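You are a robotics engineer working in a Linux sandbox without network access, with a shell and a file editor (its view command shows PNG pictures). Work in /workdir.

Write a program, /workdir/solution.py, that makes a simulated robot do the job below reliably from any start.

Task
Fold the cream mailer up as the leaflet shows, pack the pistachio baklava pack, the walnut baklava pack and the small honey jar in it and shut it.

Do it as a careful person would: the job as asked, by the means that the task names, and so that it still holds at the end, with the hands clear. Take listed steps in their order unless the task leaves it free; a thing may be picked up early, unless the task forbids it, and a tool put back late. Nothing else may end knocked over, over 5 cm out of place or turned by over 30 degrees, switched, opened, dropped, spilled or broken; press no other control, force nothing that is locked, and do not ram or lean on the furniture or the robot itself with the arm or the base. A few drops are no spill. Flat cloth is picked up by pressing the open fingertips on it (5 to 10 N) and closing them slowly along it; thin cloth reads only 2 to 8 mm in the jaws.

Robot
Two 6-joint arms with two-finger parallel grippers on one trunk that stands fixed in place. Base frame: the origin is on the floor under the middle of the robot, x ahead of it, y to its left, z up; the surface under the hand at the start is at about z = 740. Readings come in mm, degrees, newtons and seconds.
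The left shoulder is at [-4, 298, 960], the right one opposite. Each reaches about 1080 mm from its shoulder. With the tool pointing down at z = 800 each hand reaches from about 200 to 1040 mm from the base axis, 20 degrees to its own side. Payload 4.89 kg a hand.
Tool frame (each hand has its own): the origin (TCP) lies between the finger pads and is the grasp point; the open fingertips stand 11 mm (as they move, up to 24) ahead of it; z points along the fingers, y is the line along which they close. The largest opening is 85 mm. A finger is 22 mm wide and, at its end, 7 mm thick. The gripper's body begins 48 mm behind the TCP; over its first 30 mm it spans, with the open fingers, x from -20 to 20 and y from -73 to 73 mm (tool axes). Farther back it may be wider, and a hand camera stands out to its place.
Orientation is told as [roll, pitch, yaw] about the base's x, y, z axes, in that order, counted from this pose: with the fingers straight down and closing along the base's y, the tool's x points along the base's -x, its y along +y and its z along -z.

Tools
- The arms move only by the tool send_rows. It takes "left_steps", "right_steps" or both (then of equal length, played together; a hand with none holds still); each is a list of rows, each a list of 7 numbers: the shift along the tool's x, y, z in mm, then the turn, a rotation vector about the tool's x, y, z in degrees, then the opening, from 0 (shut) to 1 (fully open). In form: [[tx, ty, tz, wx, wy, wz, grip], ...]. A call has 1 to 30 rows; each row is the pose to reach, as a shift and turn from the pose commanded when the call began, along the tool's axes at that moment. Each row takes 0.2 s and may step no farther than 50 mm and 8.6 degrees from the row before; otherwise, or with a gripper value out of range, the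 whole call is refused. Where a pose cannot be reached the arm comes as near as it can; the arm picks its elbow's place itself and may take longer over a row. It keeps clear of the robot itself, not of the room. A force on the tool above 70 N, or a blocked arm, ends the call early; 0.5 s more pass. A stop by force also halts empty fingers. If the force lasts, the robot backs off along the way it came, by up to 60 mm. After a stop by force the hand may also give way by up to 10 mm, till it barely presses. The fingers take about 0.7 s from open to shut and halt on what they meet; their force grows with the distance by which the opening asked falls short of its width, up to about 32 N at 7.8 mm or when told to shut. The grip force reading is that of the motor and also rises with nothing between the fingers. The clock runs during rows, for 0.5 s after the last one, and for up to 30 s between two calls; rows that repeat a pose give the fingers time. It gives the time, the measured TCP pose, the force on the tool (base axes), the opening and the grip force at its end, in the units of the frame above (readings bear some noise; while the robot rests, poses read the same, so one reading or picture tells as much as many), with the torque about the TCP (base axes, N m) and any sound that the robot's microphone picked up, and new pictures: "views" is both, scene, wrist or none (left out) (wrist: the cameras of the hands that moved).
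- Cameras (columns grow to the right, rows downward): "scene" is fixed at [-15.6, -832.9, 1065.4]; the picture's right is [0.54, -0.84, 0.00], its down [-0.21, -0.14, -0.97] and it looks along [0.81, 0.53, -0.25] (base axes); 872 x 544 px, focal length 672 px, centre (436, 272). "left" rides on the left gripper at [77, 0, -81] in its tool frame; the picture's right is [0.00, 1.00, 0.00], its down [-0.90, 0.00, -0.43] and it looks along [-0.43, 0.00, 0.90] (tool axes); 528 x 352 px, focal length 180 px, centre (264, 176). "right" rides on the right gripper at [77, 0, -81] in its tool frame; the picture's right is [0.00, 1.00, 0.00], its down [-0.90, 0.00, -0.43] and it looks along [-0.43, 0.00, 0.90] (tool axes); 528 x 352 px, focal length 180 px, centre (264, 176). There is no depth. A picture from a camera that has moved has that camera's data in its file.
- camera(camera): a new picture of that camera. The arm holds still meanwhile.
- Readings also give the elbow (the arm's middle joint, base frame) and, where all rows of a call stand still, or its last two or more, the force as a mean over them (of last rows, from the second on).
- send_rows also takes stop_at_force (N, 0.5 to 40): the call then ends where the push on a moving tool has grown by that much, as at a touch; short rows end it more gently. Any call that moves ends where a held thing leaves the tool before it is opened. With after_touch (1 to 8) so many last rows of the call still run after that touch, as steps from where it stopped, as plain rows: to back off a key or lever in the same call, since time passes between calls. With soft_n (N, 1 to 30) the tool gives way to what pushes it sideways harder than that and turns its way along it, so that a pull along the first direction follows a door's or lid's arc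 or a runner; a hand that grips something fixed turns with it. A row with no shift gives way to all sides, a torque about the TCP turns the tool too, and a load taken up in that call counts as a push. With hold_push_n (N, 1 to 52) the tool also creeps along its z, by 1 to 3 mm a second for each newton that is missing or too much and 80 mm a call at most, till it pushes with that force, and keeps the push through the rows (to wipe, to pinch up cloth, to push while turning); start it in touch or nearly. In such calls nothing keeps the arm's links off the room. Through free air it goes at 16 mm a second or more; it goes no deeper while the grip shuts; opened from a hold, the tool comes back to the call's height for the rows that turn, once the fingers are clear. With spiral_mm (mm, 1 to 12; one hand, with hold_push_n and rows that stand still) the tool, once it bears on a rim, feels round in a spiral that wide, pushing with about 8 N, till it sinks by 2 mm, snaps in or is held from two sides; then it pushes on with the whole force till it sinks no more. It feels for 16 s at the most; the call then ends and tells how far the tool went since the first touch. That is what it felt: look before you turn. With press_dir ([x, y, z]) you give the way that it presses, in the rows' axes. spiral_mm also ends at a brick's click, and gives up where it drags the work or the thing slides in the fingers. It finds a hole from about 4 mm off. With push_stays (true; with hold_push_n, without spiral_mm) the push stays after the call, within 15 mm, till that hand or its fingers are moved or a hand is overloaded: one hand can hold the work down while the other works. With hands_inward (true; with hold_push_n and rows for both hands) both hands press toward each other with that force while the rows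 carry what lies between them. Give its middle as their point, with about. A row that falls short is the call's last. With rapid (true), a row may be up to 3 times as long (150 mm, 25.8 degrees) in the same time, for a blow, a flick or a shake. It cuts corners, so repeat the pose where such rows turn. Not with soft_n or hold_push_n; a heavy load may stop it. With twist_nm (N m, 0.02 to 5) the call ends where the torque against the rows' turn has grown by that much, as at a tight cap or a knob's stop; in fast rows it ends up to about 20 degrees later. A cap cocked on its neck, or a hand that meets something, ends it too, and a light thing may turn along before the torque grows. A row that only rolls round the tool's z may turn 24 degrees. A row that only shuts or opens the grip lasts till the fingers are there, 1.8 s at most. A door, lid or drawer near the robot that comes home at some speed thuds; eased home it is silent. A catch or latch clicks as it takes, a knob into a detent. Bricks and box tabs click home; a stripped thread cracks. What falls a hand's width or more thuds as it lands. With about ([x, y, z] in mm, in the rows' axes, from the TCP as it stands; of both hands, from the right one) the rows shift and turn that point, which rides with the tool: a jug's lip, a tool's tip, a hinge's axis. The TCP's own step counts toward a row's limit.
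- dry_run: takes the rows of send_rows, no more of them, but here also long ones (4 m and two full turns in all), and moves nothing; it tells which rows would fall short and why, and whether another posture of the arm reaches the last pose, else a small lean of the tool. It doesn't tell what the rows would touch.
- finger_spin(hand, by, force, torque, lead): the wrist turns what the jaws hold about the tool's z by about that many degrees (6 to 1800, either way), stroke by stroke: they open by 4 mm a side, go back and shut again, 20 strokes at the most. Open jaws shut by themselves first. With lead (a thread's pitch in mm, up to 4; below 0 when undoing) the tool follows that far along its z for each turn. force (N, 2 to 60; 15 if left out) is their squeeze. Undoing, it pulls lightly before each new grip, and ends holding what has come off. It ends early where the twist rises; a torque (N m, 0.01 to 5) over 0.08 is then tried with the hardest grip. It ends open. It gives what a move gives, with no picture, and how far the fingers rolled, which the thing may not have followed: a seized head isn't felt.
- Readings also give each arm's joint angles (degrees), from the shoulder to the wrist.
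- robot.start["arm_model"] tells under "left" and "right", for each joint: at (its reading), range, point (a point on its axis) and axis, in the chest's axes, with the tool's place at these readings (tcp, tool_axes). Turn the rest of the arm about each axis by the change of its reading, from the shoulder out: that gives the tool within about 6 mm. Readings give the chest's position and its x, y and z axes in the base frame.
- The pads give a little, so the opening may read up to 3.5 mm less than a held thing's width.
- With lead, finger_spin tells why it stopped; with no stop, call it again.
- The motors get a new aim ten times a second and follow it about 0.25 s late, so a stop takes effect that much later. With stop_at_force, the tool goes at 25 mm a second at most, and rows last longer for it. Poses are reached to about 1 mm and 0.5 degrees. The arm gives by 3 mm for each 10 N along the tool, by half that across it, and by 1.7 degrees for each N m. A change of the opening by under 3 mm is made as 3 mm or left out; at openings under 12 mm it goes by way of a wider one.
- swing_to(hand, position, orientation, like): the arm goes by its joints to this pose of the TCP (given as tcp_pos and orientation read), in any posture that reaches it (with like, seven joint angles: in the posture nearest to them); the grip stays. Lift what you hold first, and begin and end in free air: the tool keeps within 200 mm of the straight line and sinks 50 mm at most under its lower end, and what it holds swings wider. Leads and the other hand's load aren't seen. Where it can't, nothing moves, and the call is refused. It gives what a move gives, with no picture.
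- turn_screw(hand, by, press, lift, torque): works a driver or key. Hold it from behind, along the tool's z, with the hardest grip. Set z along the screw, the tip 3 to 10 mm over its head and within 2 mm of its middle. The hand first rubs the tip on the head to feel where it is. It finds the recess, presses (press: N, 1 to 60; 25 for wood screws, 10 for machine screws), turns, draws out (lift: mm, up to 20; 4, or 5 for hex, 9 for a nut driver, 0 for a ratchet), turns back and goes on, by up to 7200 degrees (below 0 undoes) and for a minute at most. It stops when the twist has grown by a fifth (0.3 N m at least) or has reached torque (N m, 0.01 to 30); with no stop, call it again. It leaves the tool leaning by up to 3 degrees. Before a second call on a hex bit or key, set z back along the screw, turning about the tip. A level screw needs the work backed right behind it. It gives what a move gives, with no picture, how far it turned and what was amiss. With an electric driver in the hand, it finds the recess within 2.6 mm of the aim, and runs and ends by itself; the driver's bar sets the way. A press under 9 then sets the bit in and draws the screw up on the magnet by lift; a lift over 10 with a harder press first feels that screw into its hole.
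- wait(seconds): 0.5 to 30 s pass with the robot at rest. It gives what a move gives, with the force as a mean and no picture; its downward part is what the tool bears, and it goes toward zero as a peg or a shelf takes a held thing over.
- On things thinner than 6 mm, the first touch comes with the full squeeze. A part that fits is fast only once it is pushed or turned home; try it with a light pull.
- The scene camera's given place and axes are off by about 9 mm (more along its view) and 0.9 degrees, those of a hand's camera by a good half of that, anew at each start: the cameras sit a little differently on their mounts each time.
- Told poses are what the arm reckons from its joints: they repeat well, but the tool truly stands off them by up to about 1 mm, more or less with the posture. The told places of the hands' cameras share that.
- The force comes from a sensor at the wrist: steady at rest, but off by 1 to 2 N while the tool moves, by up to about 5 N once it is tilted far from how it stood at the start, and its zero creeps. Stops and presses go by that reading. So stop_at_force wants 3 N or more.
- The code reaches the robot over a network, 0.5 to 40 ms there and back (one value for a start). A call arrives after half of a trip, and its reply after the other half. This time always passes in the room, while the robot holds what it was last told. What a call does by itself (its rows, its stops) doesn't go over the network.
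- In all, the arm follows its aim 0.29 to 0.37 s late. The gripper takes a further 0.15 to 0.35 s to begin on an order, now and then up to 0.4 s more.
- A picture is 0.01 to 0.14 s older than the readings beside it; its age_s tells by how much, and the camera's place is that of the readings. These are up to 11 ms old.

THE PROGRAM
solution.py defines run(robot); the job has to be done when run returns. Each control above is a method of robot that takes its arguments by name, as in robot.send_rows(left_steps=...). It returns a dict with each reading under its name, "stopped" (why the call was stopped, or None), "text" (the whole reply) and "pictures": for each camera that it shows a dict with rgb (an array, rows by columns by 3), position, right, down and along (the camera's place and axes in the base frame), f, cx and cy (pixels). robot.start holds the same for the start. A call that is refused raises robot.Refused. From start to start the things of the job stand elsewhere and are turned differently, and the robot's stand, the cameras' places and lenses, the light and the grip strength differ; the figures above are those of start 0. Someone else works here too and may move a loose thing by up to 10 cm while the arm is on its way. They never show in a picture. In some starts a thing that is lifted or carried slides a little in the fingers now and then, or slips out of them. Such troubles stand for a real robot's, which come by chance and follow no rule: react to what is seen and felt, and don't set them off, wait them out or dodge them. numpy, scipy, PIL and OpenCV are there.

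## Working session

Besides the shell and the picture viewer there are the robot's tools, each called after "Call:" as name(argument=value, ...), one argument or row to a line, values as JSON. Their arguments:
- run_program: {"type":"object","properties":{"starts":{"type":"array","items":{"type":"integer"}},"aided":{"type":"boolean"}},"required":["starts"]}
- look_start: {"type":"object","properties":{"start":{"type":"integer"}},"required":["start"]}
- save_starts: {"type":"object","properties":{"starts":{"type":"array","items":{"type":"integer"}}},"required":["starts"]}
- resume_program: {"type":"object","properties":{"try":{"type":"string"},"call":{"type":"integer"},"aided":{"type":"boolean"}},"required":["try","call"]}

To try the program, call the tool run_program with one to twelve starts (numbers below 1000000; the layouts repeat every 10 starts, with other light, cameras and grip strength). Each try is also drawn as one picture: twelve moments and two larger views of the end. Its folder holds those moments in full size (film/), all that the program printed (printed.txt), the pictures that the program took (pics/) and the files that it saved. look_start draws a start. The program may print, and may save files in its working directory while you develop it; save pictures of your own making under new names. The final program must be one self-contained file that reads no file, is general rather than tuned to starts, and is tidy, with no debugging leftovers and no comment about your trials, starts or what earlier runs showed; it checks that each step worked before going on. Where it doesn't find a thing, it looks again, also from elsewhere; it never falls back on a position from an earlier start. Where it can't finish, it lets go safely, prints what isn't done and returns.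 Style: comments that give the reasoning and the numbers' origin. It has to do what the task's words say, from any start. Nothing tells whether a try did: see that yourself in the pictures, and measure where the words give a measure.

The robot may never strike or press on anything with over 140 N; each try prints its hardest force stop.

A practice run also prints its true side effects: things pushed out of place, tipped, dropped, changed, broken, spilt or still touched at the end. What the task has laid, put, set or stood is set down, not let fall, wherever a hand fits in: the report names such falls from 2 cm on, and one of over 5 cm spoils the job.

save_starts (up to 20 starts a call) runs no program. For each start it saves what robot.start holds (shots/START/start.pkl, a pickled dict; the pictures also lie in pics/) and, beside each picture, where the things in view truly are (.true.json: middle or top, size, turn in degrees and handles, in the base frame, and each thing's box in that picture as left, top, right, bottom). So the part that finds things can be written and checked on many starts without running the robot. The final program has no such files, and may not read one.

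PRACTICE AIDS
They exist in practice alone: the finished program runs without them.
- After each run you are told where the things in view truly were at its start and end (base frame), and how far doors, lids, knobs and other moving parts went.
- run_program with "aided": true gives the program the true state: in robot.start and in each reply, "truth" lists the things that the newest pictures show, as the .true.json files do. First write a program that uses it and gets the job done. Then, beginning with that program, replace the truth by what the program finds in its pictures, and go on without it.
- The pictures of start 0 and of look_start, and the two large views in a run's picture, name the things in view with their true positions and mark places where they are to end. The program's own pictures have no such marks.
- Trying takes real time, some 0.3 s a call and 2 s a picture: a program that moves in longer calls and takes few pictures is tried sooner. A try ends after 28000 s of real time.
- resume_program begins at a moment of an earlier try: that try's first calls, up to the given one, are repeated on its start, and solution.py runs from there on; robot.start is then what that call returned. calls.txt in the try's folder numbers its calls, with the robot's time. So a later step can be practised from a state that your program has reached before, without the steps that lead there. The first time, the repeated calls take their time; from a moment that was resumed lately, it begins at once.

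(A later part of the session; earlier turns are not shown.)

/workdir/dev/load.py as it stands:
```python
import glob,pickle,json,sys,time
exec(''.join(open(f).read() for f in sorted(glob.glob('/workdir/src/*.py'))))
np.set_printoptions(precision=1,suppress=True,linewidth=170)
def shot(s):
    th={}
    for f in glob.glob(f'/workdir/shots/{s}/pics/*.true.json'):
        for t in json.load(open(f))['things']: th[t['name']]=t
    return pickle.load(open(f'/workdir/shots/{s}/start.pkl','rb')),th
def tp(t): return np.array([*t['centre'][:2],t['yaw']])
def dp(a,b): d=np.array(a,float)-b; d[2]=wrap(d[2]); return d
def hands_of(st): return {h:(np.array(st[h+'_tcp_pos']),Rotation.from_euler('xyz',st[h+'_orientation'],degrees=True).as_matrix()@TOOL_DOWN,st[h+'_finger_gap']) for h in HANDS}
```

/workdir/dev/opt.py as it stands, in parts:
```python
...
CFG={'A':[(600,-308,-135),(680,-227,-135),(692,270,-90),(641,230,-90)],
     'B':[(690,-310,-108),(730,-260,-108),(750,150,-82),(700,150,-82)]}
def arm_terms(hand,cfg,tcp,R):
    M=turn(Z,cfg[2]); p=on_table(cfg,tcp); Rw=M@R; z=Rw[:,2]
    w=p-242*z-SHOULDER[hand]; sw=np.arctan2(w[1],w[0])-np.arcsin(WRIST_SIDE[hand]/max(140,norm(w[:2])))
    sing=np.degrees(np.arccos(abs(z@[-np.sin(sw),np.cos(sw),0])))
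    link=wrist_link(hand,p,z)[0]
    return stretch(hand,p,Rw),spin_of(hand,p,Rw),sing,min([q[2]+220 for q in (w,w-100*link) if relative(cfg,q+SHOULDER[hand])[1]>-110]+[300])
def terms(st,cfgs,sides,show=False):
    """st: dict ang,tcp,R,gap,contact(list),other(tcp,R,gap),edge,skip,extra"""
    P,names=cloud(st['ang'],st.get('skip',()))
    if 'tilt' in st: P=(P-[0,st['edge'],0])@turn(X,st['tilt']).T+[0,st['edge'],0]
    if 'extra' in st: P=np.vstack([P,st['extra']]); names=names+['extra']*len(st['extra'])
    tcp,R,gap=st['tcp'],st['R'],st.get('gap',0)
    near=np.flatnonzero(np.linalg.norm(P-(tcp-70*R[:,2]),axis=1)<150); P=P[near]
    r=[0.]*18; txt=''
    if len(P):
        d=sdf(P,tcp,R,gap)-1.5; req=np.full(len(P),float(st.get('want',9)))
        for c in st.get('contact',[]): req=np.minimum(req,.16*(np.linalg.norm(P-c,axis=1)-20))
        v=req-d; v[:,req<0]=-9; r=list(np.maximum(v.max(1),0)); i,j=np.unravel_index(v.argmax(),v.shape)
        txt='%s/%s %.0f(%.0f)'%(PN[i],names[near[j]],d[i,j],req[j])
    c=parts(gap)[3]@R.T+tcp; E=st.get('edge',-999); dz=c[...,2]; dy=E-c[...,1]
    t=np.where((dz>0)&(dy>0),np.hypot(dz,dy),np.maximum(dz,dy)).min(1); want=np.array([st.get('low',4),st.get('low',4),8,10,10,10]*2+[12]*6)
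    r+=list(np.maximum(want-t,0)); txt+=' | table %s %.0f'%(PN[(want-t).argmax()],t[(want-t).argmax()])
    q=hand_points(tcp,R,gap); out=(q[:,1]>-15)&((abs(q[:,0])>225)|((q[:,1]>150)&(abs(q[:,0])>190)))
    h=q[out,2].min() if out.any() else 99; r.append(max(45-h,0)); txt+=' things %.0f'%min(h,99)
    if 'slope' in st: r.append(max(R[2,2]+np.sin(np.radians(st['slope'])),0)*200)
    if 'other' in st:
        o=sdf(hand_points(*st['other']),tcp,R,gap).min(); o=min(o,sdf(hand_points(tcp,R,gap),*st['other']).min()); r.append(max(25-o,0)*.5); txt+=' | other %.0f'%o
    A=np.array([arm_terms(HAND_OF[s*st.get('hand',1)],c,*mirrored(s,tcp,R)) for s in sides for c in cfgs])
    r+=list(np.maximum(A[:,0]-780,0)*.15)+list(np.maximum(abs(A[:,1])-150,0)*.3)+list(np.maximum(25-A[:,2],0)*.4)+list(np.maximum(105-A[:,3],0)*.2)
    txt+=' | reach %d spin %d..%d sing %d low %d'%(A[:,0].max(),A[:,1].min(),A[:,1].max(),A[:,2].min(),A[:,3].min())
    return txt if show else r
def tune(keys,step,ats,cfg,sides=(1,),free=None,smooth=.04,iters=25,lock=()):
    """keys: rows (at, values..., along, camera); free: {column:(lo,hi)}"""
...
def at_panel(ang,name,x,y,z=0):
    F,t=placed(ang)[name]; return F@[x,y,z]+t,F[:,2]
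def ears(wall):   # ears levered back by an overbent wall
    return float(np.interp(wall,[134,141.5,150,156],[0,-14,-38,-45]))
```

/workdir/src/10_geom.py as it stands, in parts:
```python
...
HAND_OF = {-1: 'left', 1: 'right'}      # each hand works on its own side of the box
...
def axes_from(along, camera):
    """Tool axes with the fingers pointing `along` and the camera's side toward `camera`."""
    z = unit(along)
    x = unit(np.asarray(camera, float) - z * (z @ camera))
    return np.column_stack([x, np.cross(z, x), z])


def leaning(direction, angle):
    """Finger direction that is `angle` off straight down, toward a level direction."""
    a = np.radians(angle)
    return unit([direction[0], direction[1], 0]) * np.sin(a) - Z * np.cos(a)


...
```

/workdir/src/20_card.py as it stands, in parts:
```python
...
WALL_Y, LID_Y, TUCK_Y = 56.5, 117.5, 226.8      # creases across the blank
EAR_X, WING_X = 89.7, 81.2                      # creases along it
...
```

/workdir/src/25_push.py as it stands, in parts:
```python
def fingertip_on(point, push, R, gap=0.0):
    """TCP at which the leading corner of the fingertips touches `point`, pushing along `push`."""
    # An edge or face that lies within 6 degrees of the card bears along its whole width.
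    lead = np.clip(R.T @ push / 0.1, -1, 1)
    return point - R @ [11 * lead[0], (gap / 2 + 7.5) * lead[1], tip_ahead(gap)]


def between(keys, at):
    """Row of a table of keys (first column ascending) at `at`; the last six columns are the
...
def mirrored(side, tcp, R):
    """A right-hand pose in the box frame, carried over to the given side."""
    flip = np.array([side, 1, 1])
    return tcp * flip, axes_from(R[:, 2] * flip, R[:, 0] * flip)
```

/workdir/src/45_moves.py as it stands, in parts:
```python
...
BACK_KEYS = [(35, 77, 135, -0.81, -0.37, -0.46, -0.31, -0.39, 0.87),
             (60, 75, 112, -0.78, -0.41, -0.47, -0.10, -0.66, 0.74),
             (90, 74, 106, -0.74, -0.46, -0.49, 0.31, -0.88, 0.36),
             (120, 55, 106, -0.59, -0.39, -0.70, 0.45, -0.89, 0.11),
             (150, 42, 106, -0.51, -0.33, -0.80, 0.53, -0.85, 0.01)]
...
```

```bash
cd /workdir; cat > dev/o1.py <<'E'
exec(open('/workdir/dev/opt.py').read())
RH=axes_from(leaning(Y,47),-Z); HOLD=(fingertip_on(np.array([0,-16,3.]),-Z,RH,85),RH,85)
def step(K,a):
    (x,y),R=between(K,a); ang={'back':a,('back ear',1):ears(a),('back ear',-1):ears(a),('wing',1):np.interp(a,[35,45,55,75],[24,20,14,4]),'lid':np.interp(a,[20,60,125,150],[0,0,4,-26])}
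    c,n=at_panel(ang,'back',x,y); return dict(ang=ang,tcp=fingertip_on(c,n,R),R=R,contact=[c],other=HOLD,edge=-30)
K=tune(BACK_KEYS,step,range(35,156,5),'A',free={1:(40,76),2:(106,135)})
def under(K,a):
    (x,y),R=between(K,a); return dict(ang={'back':14,'lid':5,('wing',1):14},tcp=fingertip_on(np.array([x+a,y,5]),-Z,R),R=R,contact=[np.array([134,y,40])],edge=-30)
k=(110,185,*K[0][-6:]); tune([(0,*k),(40,*k)],under,(0,20,40),'A',smooth=1)
E
time python3 dev/o1.py
```

```text
cost 355.1
    (35, 79, 136, -0.86, -0.27, -0.44, -0.3, -0.45, 0.84),
    (60, 77, 113, -0.88, -0.3, -0.37, -0.03, -0.73, 0.68),
    (90, 76, 106, -0.81, -0.29, -0.51, 0.05, -0.9, 0.43),
    (120, 55, 106, -0.69, -0.33, -0.65, 0.32, -0.94, 0.14),
    (150, 40, 105, -0.6, -0.31, -0.74, 0.54, -0.83, -0.1),
  35 inner/('wing', 1) -0(5) | table plug 35 things 39 | other 129 | reach 813 spin 38..67 sing 26 low 155
  45 inner/('wing', 1) 0(4) | table plug 38 things 43 | other 116 | reach 802 spin 26..57 sing 24 low 153
  55 inner/('wing', 1) 1(4) | table coupler 35 things 48 | other 102 | reach 792 spin 14..46 sing 22 low 148
  65 inner/('wing', 1) 2(4) | table coupler 34 things 58 | other 92 | reach 786 spin 7..38 sing 23 low 153
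  75 inner/('wing', 1) 3(4) | table coupler 39 things 70 | other 84 | reach 779 spin 5..33 sing 26 low 168
  85 link/('back ear', 1) 5(5) | table coupler 43 things 87 | other 76 | reach 771 spin 3..29 sing 29 low 181
  95 link/('back ear', 1) 7(5) | table coupler 47 things 99 | other 67 | reach 770 spin 0..23 sing 32 low 194
 105 camera/('wing', 1) 9(9) | table back 43 things 99 | other 57 | reach 775 spin -3..17 sing 35 low 206
 115 camera/('wing', 1) 13(9) | table back 42 things 99 | other 48 | reach 779 spin -7..11 sing 38 low 216
 125 pad/back 7(0) | table pad 40 things 99 | other 38 | reach 780 spin -11..6 sing 41 low 223
 135 pad/lid 7(0) | table pad 36 things 99 | other 30 | reach 780 spin -15..1 sing 43 low 226
 145 pad/lid 8(0) | table pad 30 things 99 | other 22 | reach 779 spin -18..-2 sing 46 low 226
 155 coupler/('back ear', 1) 10(9) | table pad 23 things 99 | other 15 | reach 777 spin -20..-4 sing 47 low 221
cost 86.3
    (0, 110, 185, -0.71, 0.1, -0.7, -0.7, -0.17, 0.69),
    (40, 110, 185, -0.67, 0.09, -0.74, -0.74, -0.16, 0.65),
   0 link/('wing', 1) -6(0) | table pad 5 things 47 | reach 791 spin 92..109 sing 45 low 158
  40 pad/('wing', 1) 22(-0) | table pad 5 things 40 | reach 777 spin 86..105 sing 48 low 175
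real	0m16.462s
user	0m16.038s
sys	0m0.607s
```

```bash
cd /workdir; cat > dev/o2.py <<'E'
exec(open('/workdir/dev/opt.py').read())
B={'back':84,'lid':-6,('wing',1):10,('wing',-1):0,('back ear',1):-12,('back ear',-1):-12}
def fang(a): return {**B,'front':a,('front ear',1):ears(a),('front ear',-1):ears(a)}
def wpose(K,a):
    (x,y),R=between(K,a); c,n=at_panel(fang(a),'front',x,y); return fingertip_on(c,n,R),R,c
def hpose(H):
    (x,y),R=between(H,0); c=np.array([x,y,3]); return fingertip_on(c,-Z,R),R,c
K=[(-15,0,-106,0,.9,-.42,0,-.42,-.9),(40,0,-104,0,.85,-.5,0,-.5,-.85),(90,0,-100,0.1,.7,-.7,0,-.7,-.7),(150,0,-100,.2,.5,-.85,0,-.85,-.5)]
H=[(0,22,22,-.5,.25,-.83,0,-1,0),(1,22,22,-.5,.25,-.83,0,-1,0)]
for it in range(2):
    def hold(H,a):
        p,R,c=hpose(H); w=wpose(K,a); return dict(ang=fang(a),tcp=p,R=R,contact=[c],other=(*w[:2],0),edge=-30,low=-9)
    print('HOLD'); H=tune(H,lambda H,a:hold([H[0],(1,*H[0][1:])],[120,140,155][int(a*2)]),(0,.5,1),'A',free={1:(10,40),2:(10,35)},smooth=0); H=[H[0],(1,*H[0][1:])]
    def step(K,a):
        p,R,c=wpose(K,a); return dict(ang=fang(a),tcp=p,R=R,contact=[c],other=(*hpose(H)[:2],0),edge=-30,hand=-1)
    print('WORK'); K=tune(K,step,range(-15,156,10),'A',free={1:(-5,10),2:(-108,-100)})
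E
time python3 dev/o2.py | tail -22
```

```text
 155 pad/front 7(1) | table pad 21 things 99 | other 25 | reach 623 spin -1..9 sing 72 low 300
HOLD
cost 0.0
    (0, 38, 23, -0.58, 0.29, -0.76, -0.11, -0.95, -0.28),
    (1, 38, 23, -0.58, 0.29, -0.76, -0.11, -0.95, -0.28),
   0 plug/('wing', 1) 9(9) | table pad 3 things 99 | other 33 | reach 683 spin 33..45 sing 66 low 151
   1 plug/('wing', 1) 9(9) | table pad 3 things 99 | other 25 | reach 683 spin 33..45 sing 66 low 151
WORK
cost 0.0
    (-15, 0, -107, 0.07, 0.77, -0.64, -0.03, -0.64, -0.77),
    (40, 1, -105, 0.09, 0.76, -0.64, -0.02, -0.64, -0.77),
    (90, 0, -100, 0.12, 0.75, -0.65, -0.01, -0.66, -0.75),
    (150, -5, -100, 0.15, 0.74, -0.66, -0.01, -0.67, -0.75),
  -5 back/front 2(0) | table pad 76 things 99 | other 88 | reach 529 spin -2..10 sing 75 low 300
  15 back/front -0(0) | table pad 75 things 99 | other 79 | reach 526 spin -3..10 sing 75 low 300
  35 back/front 2(0) | table pad 72 things 99 | other 68 | reach 530 spin -3..10 sing 74 low 300
  55 back/front 5(0) | table pad 67 things 99 | other 56 | reach 541 spin -3..9 sing 74 low 300
  75 pad/front 8(0) | table pad 59 things 99 | other 47 | reach 555 spin -3..9 sing 73 low 300
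  95 pad/front 8(0) | table pad 48 things 99 | other 39 | reach 570 spin -2..9 sing 73 low 300
 115 pad/front 5(0) | table pad 35 things 99 | other 35 | reach 585 spin -2..9 sing 72 low 300
 135 pad/front 3(0) | table pad 30 things 99 | other 30 | reach 608 spin -1..9 sing 72 low 300
 155 pad/front 7(1) | table pad 21 things 99 | other 25 | reach 621 spin -1..9 sing 72 low 300
real	0m50.222s
user	0m49.586s
sys	0m0.780s
```

```bash
cd /workdir; cat > dev/o2.py <<'E'
exec(open('/workdir/dev/opt.py').read())
B={'back':84,'lid':-6,('wing',1):10,('wing',-1):0,('back ear',1):-12,('back ear',-1):-12}
FH=axes_from(leaning(Y,48),-Z)
def fang(a): return {**B,'front':a,('front ear',1):ears(a),('front ear',-1):ears(a)}
def wpose(a): c,n=at_panel(fang(a),'front',8,-101); return fingertip_on(c,n,FH),FH,c
def one(H): return [H[0],(1e3,*H[0][1:])]
def hpose(H):
    (x,y),R=between(one(H),0); c=np.array([x,y,3]); return fingertip_on(c,-Z,R),R,c
for k in [(0,38,23,-0.58,0.29,-0.76,-0.11,-0.95,-0.28),(0,38,23,-0.4,0.2,-0.9,.5,-.8,0),(0,38,23,-0.5,0.3,-0.8,.9,-.3,0),(0,38,23,-0.6,0.3,-0.75,-.5,.8,.5)]:
    def hold(H,a):
        p,R,c=hpose(H); w=wpose(a); return dict(ang=fang(a),tcp=p,R=R,contact=[c],other=(*w[:2],0),edge=-30,low=-9)
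    tune([k,(1e3,*k[1:])],hold,(60,75,90,105,120,140,155),'A',free={1:(10,45),2:(5,35)},smooth=0,lock=(1,))
E
time python3 dev/o2.py | grep -v "(1000"
```

```text
cost 19.6
    (0, 46, 10, -0.52, 0.13, -0.84, 0.17, -0.95, -0.25),
  60 plug/('wing', 1) 8(9) | table pad 3 things 99 | other 61 | reach 699 spin 16..29 sing 65 low 188
  90 plug/('wing', 1) 8(9) | table pad 3 things 99 | other 46 | reach 699 spin 16..29 sing 65 low 188
 120 plug/('wing', 1) 8(9) | table pad 3 things 99 | other 34 | reach 699 spin 16..29 sing 65 low 188
 155 plug/('wing', 1) 8(9) | table pad 3 things 99 | other 21 | reach 699 spin 16..29 sing 65 low 188
cost 22.5
    (0, 46, 16, -0.48, 0.16, -0.86, 0.22, -0.93, -0.29),
  60 plug/('wing', 1) 9(9) | table pad 3 things 99 | other 62 | reach 704 spin 14..26 sing 69 low 194
  90 plug/('wing', 1) 9(9) | table pad 3 things 99 | other 48 | reach 704 spin 14..26 sing 69 low 194
 120 plug/('wing', 1) 9(9) | table pad 3 things 99 | other 35 | reach 704 spin 14..26 sing 69 low 194
 155 plug/('wing', 1) 9(9) | table pad 3 things 99 | other 20 | reach 704 spin 14..26 sing 69 low 194
cost 146.1
    (0, 46, 23, -0.09, 0.21, -0.97, 0.51, -0.83, -0.23),
  60 coupler/('wing', 1) 8(9) | table pad 3 things 99 | other 62 | reach 764 spin 5..15 sing 84 low 242
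  90 coupler/('wing', 1) 8(9) | table pad 3 things 99 | other 43 | reach 764 spin 5..15 sing 84 low 242
 120 coupler/('wing', 1) 8(9) | table pad 3 things 99 | other 27 | reach 764 spin 5..15 sing 84 low 242
 155 coupler/('wing', 1) 8(9) | table pad 3 things 99 | other 8 | reach 764 spin 5..15 sing 84 low 242
cost 265.1
    (0, 46, 20, -0.4, 0.4, -0.83, -0.07, 0.88, 0.46),
  60 camera/('wing', 1) 7(9) | table pad 3 things 99 | other 58 | reach 684 spin -153..-143 sing 84 low 230
  90 plug/front 5(9) | table pad 3 things 99 | other 40 | reach 684 spin -153..-143 sing 84 low 230
 120 camera/('wing', 1) 7(9) | table pad 3 things 99 | other 25 | reach 684 spin -153..-143 sing 84 low 230
 155 camera/('wing', 1) 7(9) | table pad 3 things 99 | other 6 | reach 684 spin -153..-143 sing 84 low 230
real	0m24.071s
user	0m23.123s
sys	0m1.084s
```

```bash
cd /workdir; cat > dev/o3.py <<'E'
exec(open('/workdir/dev/opt.py').read())
B={'back':84,'front':84,'lid':-6,('wing',1):10,('wing',-1):10,('back ear',1):-12,('back ear',-1):-12,('front ear',1):-12,('front ear',-1):-12}
which=sys.argv[1]; sides=eval(sys.argv[2])
def mk(name,sg,ang0):
    def step(K,a):
        (r,z),R=between(K,a); ang={**ang0,(name,1):a}; c,n=at_panel(ang,(name,1),EAR_X+r,sg*(WALL_Y+z))
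        return dict(ang=ang,tcp=fingertip_on(c,n,R),R=R,contact=[c],edge=-30,low=9,want=7)
    return step
if which=='f':
    K=[(-25,42,25,-.1,.3,-.95,0,-1,0),(45,42,25,-.25,.25,-.93,0,-1,0),(95,42,25,-.3,.1,-.95,0,-1,0),(140,42,25,-.35,0,-.93,0,-1,0)]
    tune(K,mk('front ear',-1,B),range(-25,146,10),'A',sides,free={1:(36,44),2:(20,32)})
else:
    K=[(-25,42,25,-.75,-.25,-.6,0,-.9,.3),(45,42,25,-.6,0,-.8,0,-1,0),(95,42,25,-.5,.2,-.85,0,-1,0),(140,42,25,-.35,.3,-.88,0,-1,0)]
    tune(K,mk('back ear',1,B),range(-25,146,10),'A',sides,free={1:(36,44),2:(20,32)})
E
(python3 dev/o3.py f "(1,-1)" > /tmp/a.txt & python3 dev/o3.py b "(1,-1)" > /tmp/b.txt; wait; cat /tmp/a.txt /tmp/b.txt)
```

```text
cost 0.2
    (-25, 42, 25, -0.17, 0.25, -0.95, -0.04, -0.97, -0.25),
    (45, 42, 25, -0.23, 0.2, -0.95, -0.04, -0.98, -0.2),
    (95, 42, 25, -0.29, 0.11, -0.95, -0.03, -0.99, -0.1),
    (140, 42, 25, -0.32, 0.01, -0.95, -0, -1, -0.01),
 -15 pad/('front ear', 1) 2(0) | table pad 48 things 99 | reach 654 spin 10..51 sing 75 low 300
   5 pad/('front ear', 1) 3(0) | table pad 36 things 99 | reach 677 spin 12..47 sing 74 low 300
  25 back/('front ear', 1) 4(1) | table pad 28 things 99 | reach 695 spin 11..46 sing 73 low 300
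  45 back/('front ear', 1) 3(1) | table pad 26 things 99 | reach 710 spin 11..45 sing 73 low 278
  65 back/('front ear', 1) 2(1) | table pad 26 things 99 | reach 727 spin 11..44 sing 72 low 280
  85 back/('front ear', 1) 0(1) | table pad 25 things 99 | reach 744 spin 10..43 sing 72 low 281
 105 back/('front ear', 1) 2(1) | table pad 26 things 99 | reach 769 spin 10..42 sing 71 low 256
 125 back/('front ear', 1) 3(1) | table pad 25 things 99 | reach 774 spin 10..42 sing 71 low 256
 145 back/('front ear', 1) 4(1) | table pad 24 things 99 | reach 772 spin 10..43 sing 71 low 256
cost 95.7
    (-25, 45, 19, -0.41, 0.75, -0.51, -0.11, -0.6, -0.79),
    (45, 45, 20, -0.47, 0.35, -0.81, -0.55, -0.84, -0.04),
    (95, 37, 32, -0.17, 0.2, -0.96, -0.5, -0.86, -0.09),
    (140, 36, 31, -0.16, 0.17, -0.97, -0.46, -0.89, -0.08),
 -15 pad/('back ear', 1) -3(1) | table pad 16 things 47 | reach 734 spin 2..35 sing 47 low 300
   5 back/('back ear', 1) -2(1) | table pad 13 things 44 | reach 736 spin -4..47 sing 51 low 204
  25 back/('back ear', 1) 0(0) | table pad 14 things 55 | reach 744 spin -11..58 sing 53 low 224
  45 back/('back ear', 1) 2(0) | table pad 16 things 56 | reach 761 spin -18..68 sing 54 low 236
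  65 back/('back ear', 1) 2(0) | table pad 23 things 99 | reach 759 spin -19..69 sing 63 low 263
  85 back/('back ear', 1) 1(0) | table pad 30 things 99 | reach 766 spin -20..70 sing 72 low 251
 105 back/('back ear', 1) -0(0) | table pad 33 things 99 | reach 775 spin -21..71 sing 77 low 267
 125 back/('back ear', 1) -0(0) | table pad 30 things 99 | reach 762 spin -22..72 sing 78 low 266
 145 back/('back ear', 1) 5(0) | table pad 29 things 99 | reach 772 spin -22..71 sing 78 low 267
```

```bash
cd /workdir; python3 - <<'E'
s=open('dev/o3.py').read()
a=s.index("    K=[(-25,42,25,-.75")
s=s[:a]+'''    K=[(-25,45,40,-.5,.25,-.83,-.5,-.8,0),(45,42,36,-.45,.25,-.85,-.5,-.8,0),(95,38,31,-.2,.2,-.95,-.5,-.86,0),(140,37,30,-.17,.17,-.97,-.46,-.89,0)]
    if which=='c': K=[(-25,45,40,-.6,.25,-.75,.3,-.9,0),(45,42,36,-.55,.25,-.8,.3,-.9,0),(95,38,31,-.45,.25,-.85,0.2,-.95,0),(140,37,30,-.3,.25,-.9,0,-1,0)]
    tune(K,mk('back ear',1,B),range(-25,146,10),'A',sides,free={1:(36,45),2:(22,41)},smooth=.08)
'''
open('dev/o3.py','w').write(s)
E
(python3 dev/o3.py c "(1,-1)" > /tmp/a.txt & python3 dev/o3.py b "(1,-1)" > /tmp/b.txt; wait; cat /tmp/a.txt /tmp/b.txt)
```

```text
cost 32.2
    (-25, 46, 25, -0.61, 0.52, -0.6, -0.01, -0.76, -0.65),
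    (45, 36, 33, -0.32, 0.29, -0.9, 0.08, -0.94, -0.33),
    (95, 36, 35, -0.36, 0.21, -0.91, 0.04, -0.97, -0.24),
    (140, 37, 30, -0.34, 0.24, -0.91, -0.02, -0.97, -0.24),
 -15 back/('back ear', 1) -1(0) | table pad 19 things 48 | reach 785 spin 6..32 sing 42 low 129
   5 back/('back ear', 1) -1(0) | table pad 24 things 63 | reach 777 spin 8..31 sing 50 low 232
  25 back/('back ear', 1) 2(0) | table pad 28 things 83 | reach 774 spin 12..29 sing 58 low 257
  45 back/('back ear', 1) 1(0) | table pad 33 things 99 | reach 778 spin 16..29 sing 66 low 235
  65 back/('back ear', 1) 1(0) | table pad 34 things 99 | reach 778 spin 17..31 sing 66 low 239
  85 back/('back ear', 1) -0(0) | table pad 33 things 99 | reach 774 spin 16..34 sing 65 low 240
 105 pad/('back ear', 1) 7(0) | table pad 28 things 99 | reach 760 spin 14..37 sing 65 low 275
 125 back/('back ear', 1) 9(0) | table pad 26 things 99 | reach 758 spin 11..40 sing 66 low 273
 145 plug/('wing', 1) 15(7) | table pad 23 things 99 | reach 761 spin 9..41 sing 66 low 229
cost 0.3
    (-25, 45, 30, -0.4, 0.5, -0.77, -0.85, -0.52, 0.11),
    (45, 45, 34, -0.4, 0.48, -0.78, -0.84, -0.52, 0.11),
    (95, 38, 32, -0.4, 0.48, -0.78, -0.84, -0.53, 0.11),
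    (140, 37, 31, -0.4, 0.47, -0.79, -0.84, -0.53, 0.1),
 -15 coupler/('wing', 1) 9(7) | table pad 28 things 98 | reach 773 spin -51..95 sing 55 low 239
   5 coupler/('wing', 1) 7(7) | table pad 31 things 99 | reach 760 spin -50..96 sing 55 low 242
  25 pad/('back ear', 1) 6(0) | table pad 33 things 99 | reach 745 spin -50..97 sing 55 low 246
  45 pad/('back ear', 1) 4(0) | table pad 36 things 99 | reach 731 spin -50..98 sing 55 low 249
  65 back/('back ear', 1) 8(0) | table pad 29 things 99 | reach 714 spin -50..100 sing 55 low 242
  85 pad/('back ear', 1) 9(0) | table pad 26 things 99 | reach 708 spin -51..102 sing 56 low 239
 105 coupler/('front ear', 1) 13(7) | table pad 25 things 99 | reach 708 spin -52..102 sing 56 low 239
 125 coupler/('front ear', 1) 10(7) | table pad 24 things 99 | reach 712 spin -52..103 sing 57 low 239
 145 coupler/('front ear', 1) 8(7) | table pad 24 things 99 | reach 715 spin -53..103 sing 57 low 239
```

```bash
cd /workdir; cat > dev/t8.py <<'E'
exec(open('/workdir/dev/opt.py').read())
for tip in ((128,68,35),(125,75,130)):
  for ax in (0,-.2,-.4,-.6,-.75):
    row=[]
    for ay in (0,.1,.2,.3,.4):
        z=np.array([ax,ay,-np.sqrt(1-ax*ax-ay*ay)]); R=axes_from(z,-Y); tcp=np.array(tip)-24*z
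        row.append('%d/%d'%tuple(max(arm_terms(HAND_OF[s],c,*mirrored(s,tcp,R))[0] for c in CFG['A']) for s in (-1,1)))
    print(ax,row)
E
python3 dev/t8.py
```

```text
0 ['864/791', '837/770', '811/750', '785/730', '761/712']
-0.2 ['872/758', '844/737', '818/717', '792/698', '768/680']
-0.4 ['882/727', '854/706', '827/686', '801/668', '777/652']
-0.6 ['897/699', '868/679', '840/661', '814/646', '789/632']
-0.75 ['913/683', '883/665', '855/650', '827/638', '802/630']
0 ['885/814', '857/792', '829/770', '803/749', '776/729']
-0.2 ['892/779', '864/757', '836/736', '809/715', '782/695']
-0.4 ['901/746', '873/724', '844/703', '817/683', '790/664']
-0.6 ['914/713', '884/692', '855/672', '826/654', '799/637']
-0.75 ['927/692', '897/672', '866/654', '836/639', '808/626']
```

```bash
cd /workdir; python3 - <<'E'
s=open('dev/opt.py').read()
s=s.replace("    if 'slope' in st:","    r+=list(st.get('more',[]))\n    if 'slope' in st:")
s=s.replace("np.maximum(A[:,0]-780,0)*.15","np.maximum(A[:,0]-790,0)*.3")
open('dev/opt.py','w').write(s)
E
cat > dev/o3.py <<'E'
exec(open('/workdir/dev/opt.py').read())
B={'back':84,'front':84,'lid':-6,('wing',1):10,('wing',-1):10,('back ear',1):-12,('back ear',-1):-12,('front ear',1):72,('front ear',-1):72}
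def step(K,a):
    (r,z),R=between(K,a); ang={**B,('back ear',1):a}; c,n=at_panel(ang,('back ear',1),EAR_X+r,WALL_Y+z); top=at_panel(ang,('back ear',1),EAR_X+r+4,WALL_Y+50)[0]
    return dict(ang=ang,tcp=fingertip_on(c,n,R),R=R,contact=[c,top],edge=-30,low=9,want=8,more=[100*max(-.45-R[:,2]@n,0)])
for cam in eval(sys.argv[1]):
    K=[(-28,40,36,-.33,.3,-.9,*cam),(30,40,36,-.33,.3,-.9,*(np.array(cam)+[0,-1,0])),(90,38,33,-.33,.28,-.9,0,-1,0),(140,37,30,-.33,.25,-.9,0,-1,0)]
    tune(K,step,range(-28,146,12),'A',(1,-1),free={1:(36,42),2:(26,38)},smooth=.03)
E
(python3 dev/o3.py "[(1,-.3,0),(.7,-.7,0)]" > /tmp/a.txt & python3 dev/o3.py "[(-1,-.3,0),(-.6,-.8,0)]" > /tmp/b.txt; wait; cat /tmp/a.txt /tmp/b.txt | cut -c1-110)
```

```text
cost 301.7
    (-28, 43, 25, -0.44, 0.31, -0.84, 0.9, 0.17, -0.41),
    (30, 42, 31, -0.25, 0.32, -0.91, 0.59, -0.7, -0.41),
    (90, 38, 33, -0.31, 0.28, -0.91, 0.08, -0.94, -0.32),
    (140, 37, 30, -0.33, 0.26, -0.91, -0.05, -0.96, -0.26),
 -28 inner/('wing', 1) 3(8) | table pad 24 things 76 | reach 815 spin -75..115 sing 58 low 204
  -4 inner/('wing', 1) 7(7) | table pad 28 things 81 | reach 794 spin -50..91 sing 62 low 217
  20 plug/('wing', 1) 8(8) | table pad 33 things 93 | reach 778 spin -25..67 sing 67 low 233
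  44 plug/('wing', 1) 10(8) | table pad 35 things 99 | reach 769 spin -6..50 sing 69 low 242
  68 pad/('back ear', 1) 3(0) | table pad 33 things 99 | reach 759 spin 7..37 sing 68 low 281
  92 pad/('front ear', 1) 6(3) | table pad 27 things 99 | reach 741 spin 17..34 sing 67 low 274
 116 inner/('front ear', 1) 7(5) | table pad 25 things 99 | reach 744 spin 12..39 sing 67 low 272
 140 link/('front ear', 1) 13(7) | table pad 23 things 99 | reach 753 spin 8..43 sing 66 low 270
cost 339.6
    (-28, 43, 25, -0.43, 0.33, -0.84, 0.52, -0.67, -0.53),
    (30, 42, 26, -0.16, 0.3, -0.94, -0.15, -0.95, -0.28),
    (90, 36, 30, -0.29, 0.23, -0.93, -0.13, -0.97, -0.2),
    (140, 37, 30, -0.31, 0.25, -0.92, -0.09, -0.97, -0.23),
 -28 coupler/('wing', 1) 1(4) | table pad 22 things 67 | reach 819 spin -20..59 sing 58 low 201
  -4 plug/('wing', 1) 8(8) | table pad 24 things 92 | reach 794 spin 1..38 sing 65 low 218
  20 plug/('wing', 1) 10(8) | table pad 25 things 99 | reach 777 spin 11..36 sing 72 low 238
  44 plug/('wing', 1) 9(8) | table pad 28 things 99 | reach 770 spin 3..46 sing 74 low 248
  68 plug/('wing', 1) 9(8) | table pad 29 things 99 | reach 769 spin 3..46 sing 71 low 247
  92 plug/('wing', 1) 8(8) | table pad 30 things 99 | reach 774 spin 4..45 sing 69 low 245
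 116 inner/('front ear', 1) 6(5) | table pad 25 things 99 | reach 750 spin 4..47 sing 68 low 275
 140 link/('front ear', 1) 13(7) | table pad 24 things 99 | reach 755 spin 5..46 sing 68 low 233
cost 197.5
    (-28, 43, 26, -0.32, 0.32, -0.89, -0.83, -0.55, 0.11),
    (30, 42, 37, -0.24, 0.39, -0.89, -0.97, -0.04, 0.24),
    (90, 42, 38, -0.32, 0.49, -0.81, -0.14, -0.87, -0.47),
    (140, 36, 35, -0.34, 0.23, -0.91, -0.07, -0.97, -0.22),
 -28 inner/('wing', 1) 4(8) | table pad 23 things 99 | reach 817 spin -47..91 sing 65 low 220
  -4 palm2/('wing', 1) 8(8) | table pad 28 things 99 | reach 791 spin -60..106 sing 66 low 223
  20 coupler/('wing', 1) 8(7) | table pad 33 things 99 | reach 765 spin -74..122 sing 67 low 274
  44 coupler/('wing', 1) 11(8) | table pad 39 things 99 | reach 739 spin -60..110 sing 67 low 276
  68 pad/('back ear', 1) 3(-2) | table pad 35 things 99 | reach 711 spin -26..77 sing 64 low 264
  92 back/('back ear', 1) 3(0) | table pad 38 things 99 | reach 709 spin 4..46 sing 61 low 263
 116 inner/('front ear', 1) 5(5) | table pad 28 things 99 | reach 721 spin 5..46 sing 64 low 267
 140 plug/('wing', 1) 15(8) | table pad 29 things 99 | reach 763 spin 7..44 sing 66 low 236
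cost 236.7
    (-28, 43, 26, -0.32, 0.31, -0.9, -0.83, -0.55, 0.1),
    (30, 40, 36, -0.62, 0.4, -0.67, -0.7, -0.67, 0.25),
    (90, 42, 33, -0.23, 0.45, -0.86, -0.21, -0.89, -0.41),
    (140, 38, 33, -0.24, 0.24, -0.94, -0.08, -0.97, -0.23),
 -28 inner/('wing', 1) 4(8) | table pad 23 things 99 | reach 820 spin -46..91 sing 65 low 222
  -4 coupler/('wing', 1) 9(8) | table pad 27 things 99 | reach 800 spin -43..89 sing 56 low 196
  20 coupler/('wing', 1) 13(7) | table pad 32 things 91 | reach 783 spin -39..88 sing 46 low 230
  44 pad/('back ear', 1) 9(0) | table pad 30 things 99 | reach 760 spin -28..78 sing 48 low 233
  68 pad/('back ear', 1) 4(-2) | table pad 31 things 99 | reach 735 spin -13..64 sing 59 low 258
  92 back/('back ear', 1) 4(0) | table pad 34 things 99 | reach 713 spin -1..52 sing 68 low 271
 116 inner/('front ear', 1) 6(6) | table pad 27 things 99 | reach 719 spin 1..51 sing 70 low 274
 140 pad/('back ear', 1) 12(-1) | table pad 28 things 99 | reach 755 spin 3..47 sing 72 low 248
```

```bash
cd /workdir; cat > dev/o3.py <<'E'
exec(open('/workdir/dev/opt.py').read())
B={'back':84,'front':84,'lid':-6,('wing',1):10,('wing',-1):10,('back ear',1):-12,('back ear',-1):-12,('front ear',1):-12,('front ear',-1):-12}
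def one(H): return [H[0],(1e3,*H[0][1:])]
def mk(name,sg,B):
  def step(K,a):
    (r,z),R=between(one(K),0); ang={**B,(name,1):a}; c,n=at_panel(ang,(name,1),EAR_X+r,sg*(WALL_Y+z)); top=at_panel(ang,(name,1),EAR_X+r,sg*(WALL_Y+52))[0]
    return dict(ang=ang,tcp=fingertip_on(c,n,R),R=R,contact=[c,top],edge=-30,low=9,want=10,more=[100*max(-.62-R[:,2]@n,0),100*max(-.35-R[0,2],0)])
  return step
if sys.argv[1]=='b':
    k=(0,38,36,-.3,.47,-.83,0,-1,0); tune([k,(1e3,*k[1:])],mk('back ear',1,B),range(-28,146,12),'A',(1,-1),free={1:(36,40),2:(30,37)},smooth=0,lock=(1,))
else:
    k=(0,40,28,-.3,.2,-.93,0,-1,0); tune([k,(1e3,*k[1:])],mk('front ear',-1,{**B,('back ear',1):75}),range(-28,146,12),'A',(1,-1),free={1:(36,42),2:(24,32)},smooth=0,lock=(1,))
E
(python3 dev/o3.py b > /tmp/a.txt & python3 dev/o3.py f > /tmp/b.txt; wait; cat /tmp/a.txt /tmp/b.txt | cut -c1-110 | grep -v "(1000")
```

```text
cost 149.1
    (0, 42, 35, -0.35, 0.5, -0.79, 0.48, -0.63, -0.61),
 -28 inner/('wing', 1) -0(5) | table pad 34 things 99 | reach 775 spin -13..52 sing 59 low 190
  -4 inner/('wing', 1) 8(4) | table pad 36 things 99 | reach 760 spin -13..53 sing 58 low 253
  20 back/('back ear', 1) 8(0) | table pad 38 things 99 | reach 743 spin -12..53 sing 58 low 255
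  44 pad/('back ear', 1) 7(0) | table pad 37 things 99 | reach 724 spin -10..53 sing 58 low 254
  68 pad/('back ear', 1) 6(0) | table pad 27 things 99 | reach 701 spin -7..53 sing 58 low 300
  92 coupler/front 18(10) | table pad 27 things 99 | reach 694 spin -5..52 sing 59 low 300
 116 pad/('back ear', 1) 8(-1) | table pad 27 things 99 | reach 694 spin -3..51 sing 59 low 300
 140 camera/('front ear', 1) 15(10) | table pad 26 things 99 | reach 701 spin -2..50 sing 60 low 243
cost 0.0
    (0, 40, 27, -0.31, 0.2, -0.93, -0.05, -0.98, -0.2),
 -28 pad/('front ear', 1) 9(-1) | table pad 56 things 99 | reach 663 spin 13..49 sing 68 low 300
  -4 back/('front ear', 1) 6(1) | table pad 43 things 99 | reach 681 spin 13..47 sing 68 low 300
  20 pad/('front ear', 1) 19(-1) | table pad 30 things 99 | reach 700 spin 13..44 sing 68 low 300
  44 pad/('front ear', 1) 17(-1) | table pad 26 things 99 | reach 712 spin 12..44 sing 68 low 274
  68 back/('front ear', 1) 3(0) | table pad 27 things 99 | reach 718 spin 11..44 sing 68 low 275
  92 pad/('back ear', 1) 7(2) | table pad 27 things 99 | reach 739 spin 10..44 sing 68 low 279
 116 pad/('front ear', 1) 9(-1) | table pad 27 things 99 | reach 734 spin 8..45 sing 69 low 279
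 140 inner/('front ear', 1) 6(1) | table pad 26 things 99 | reach 722 spin 8..47 sing 69 low 278
```

```bash
cd /workdir; cat > dev/o4.py <<'E'
exec(open('/workdir/dev/opt.py').read())
B={'back':86,'front':86,'lid':-6,('wing',1):10,('wing',-1):10,('back ear',1):75,('back ear',-1):75,('front ear',1):75,('front ear',-1):75}
DONE={**B,'back':90,'front':90,('outer',1):90,('top',1):90,('inner',1):90,('back ear',1):90,('front ear',1):90}
RB=axes_from((-0.33,0.48,-0.8),(0.3,-0.75,-0.6)); RF=axes_from((-0.3,0.2,-0.93),-Y); RS=axes_from(leaning(Y,35),-Z)
def ear(name,sg,R,r,z,a):
    ang={**B,(name,1):a}; c,n=at_panel(ang,(name,1),EAR_X+r,sg*(WALL_Y+z)); return fingertip_on(c,n,R),R,0
W=[ear('back ear',1,RB,40,35,140),ear('front ear',-1,RF,40,27,140),(np.array([70,15,35])-20*RS[:,2],RS,50),(np.array([100,0,70])-15*RS[:,2],RS,70)]
W=[(*mirrored(-1,p,R),g) for p,R,g in W]
def one(H): return [H[0],(1e3,*H[0][1:])]
def hold(H,a):
    (x,y),R=between(one(H),0); c=np.array([x,y,3]); p=fingertip_on(c,-Z,R)
    return dict(ang=[B,DONE][a%2],tcp=p,R=R,contact=[c],other=W[a//2],edge=-30,low=-9,want=8)
for cam in eval(sys.argv[1]):
    k=(0,35,10,-.2,.2,-.95,*cam); tune([k,(1e3,*k[1:])],hold,range(8),'A',(1,-1),free={1:(20,50),2:(-10,30)},smooth=0,lock=(1,))
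E
(python3 dev/o4.py "[(1,0,0),(0,-1,0)]" > /tmp/a.txt & python3 dev/o4.py "[(.7,-.7,0)]" > /tmp/b.txt; wait; cat /tmp/a.txt /tmp/b.txt | cut -c1-120 | grep -v "(1000")
```

```text
cost 105.0
    (0, 41, 4, -0.22, 0.24, -0.94, 0.84, -0.44, -0.31),
   1 coupler/front 5(8) | table pad 3 things 99 | other 56 | reach 741 spin -24..73 sing 74 low 258
   3 coupler/front 5(8) | table pad 3 things 99 | other 49 | reach 741 spin -24..73 sing 74 low 258
   5 coupler/front 5(8) | table pad 3 things 99 | other 17 | reach 741 spin -24..73 sing 74 low 258
   7 coupler/front 5(8) | table pad 3 things 99 | other 43 | reach 741 spin -24..73 sing 74 low 258
cost 238.2
    (0, 32, 16, -0.07, 0.24, -0.97, -0.31, -0.93, -0.21),
   1 plug/lid 5(8) | table pad 3 things 99 | other 31 | reach 769 spin -18..66 sing 82 low 241
   3 plug/lid 5(8) | table pad 3 things 99 | other 27 | reach 769 spin -18..66 sing 82 low 241
   5 plug/lid 5(8) | table pad 3 things 99 | other 4 | reach 769 spin -18..66 sing 82 low 241
   7 plug/lid 5(8) | table pad 3 things 99 | other 25 | reach 769 spin -18..66 sing 82 low 241
cost 82.9
    (0, 34, 7, -0.25, 0.28, -0.93, 0.8, -0.48, -0.36),
   1 coupler/front 5(8) | table pad 3 things 99 | other 53 | reach 735 spin -21..70 sing 71 low 254
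   3 coupler/front 5(8) | table pad 3 things 99 | other 46 | reach 735 spin -21..70 sing 71 low 254
   5 coupler/front 5(8) | table pad 3 things 99 | other 15 | reach 735 spin -21..70 sing 71 low 254
   7 coupler/front 5(8) | table pad 3 things 99 | other 42 | reach 735 spin -21..70 sing 71 low 254
```

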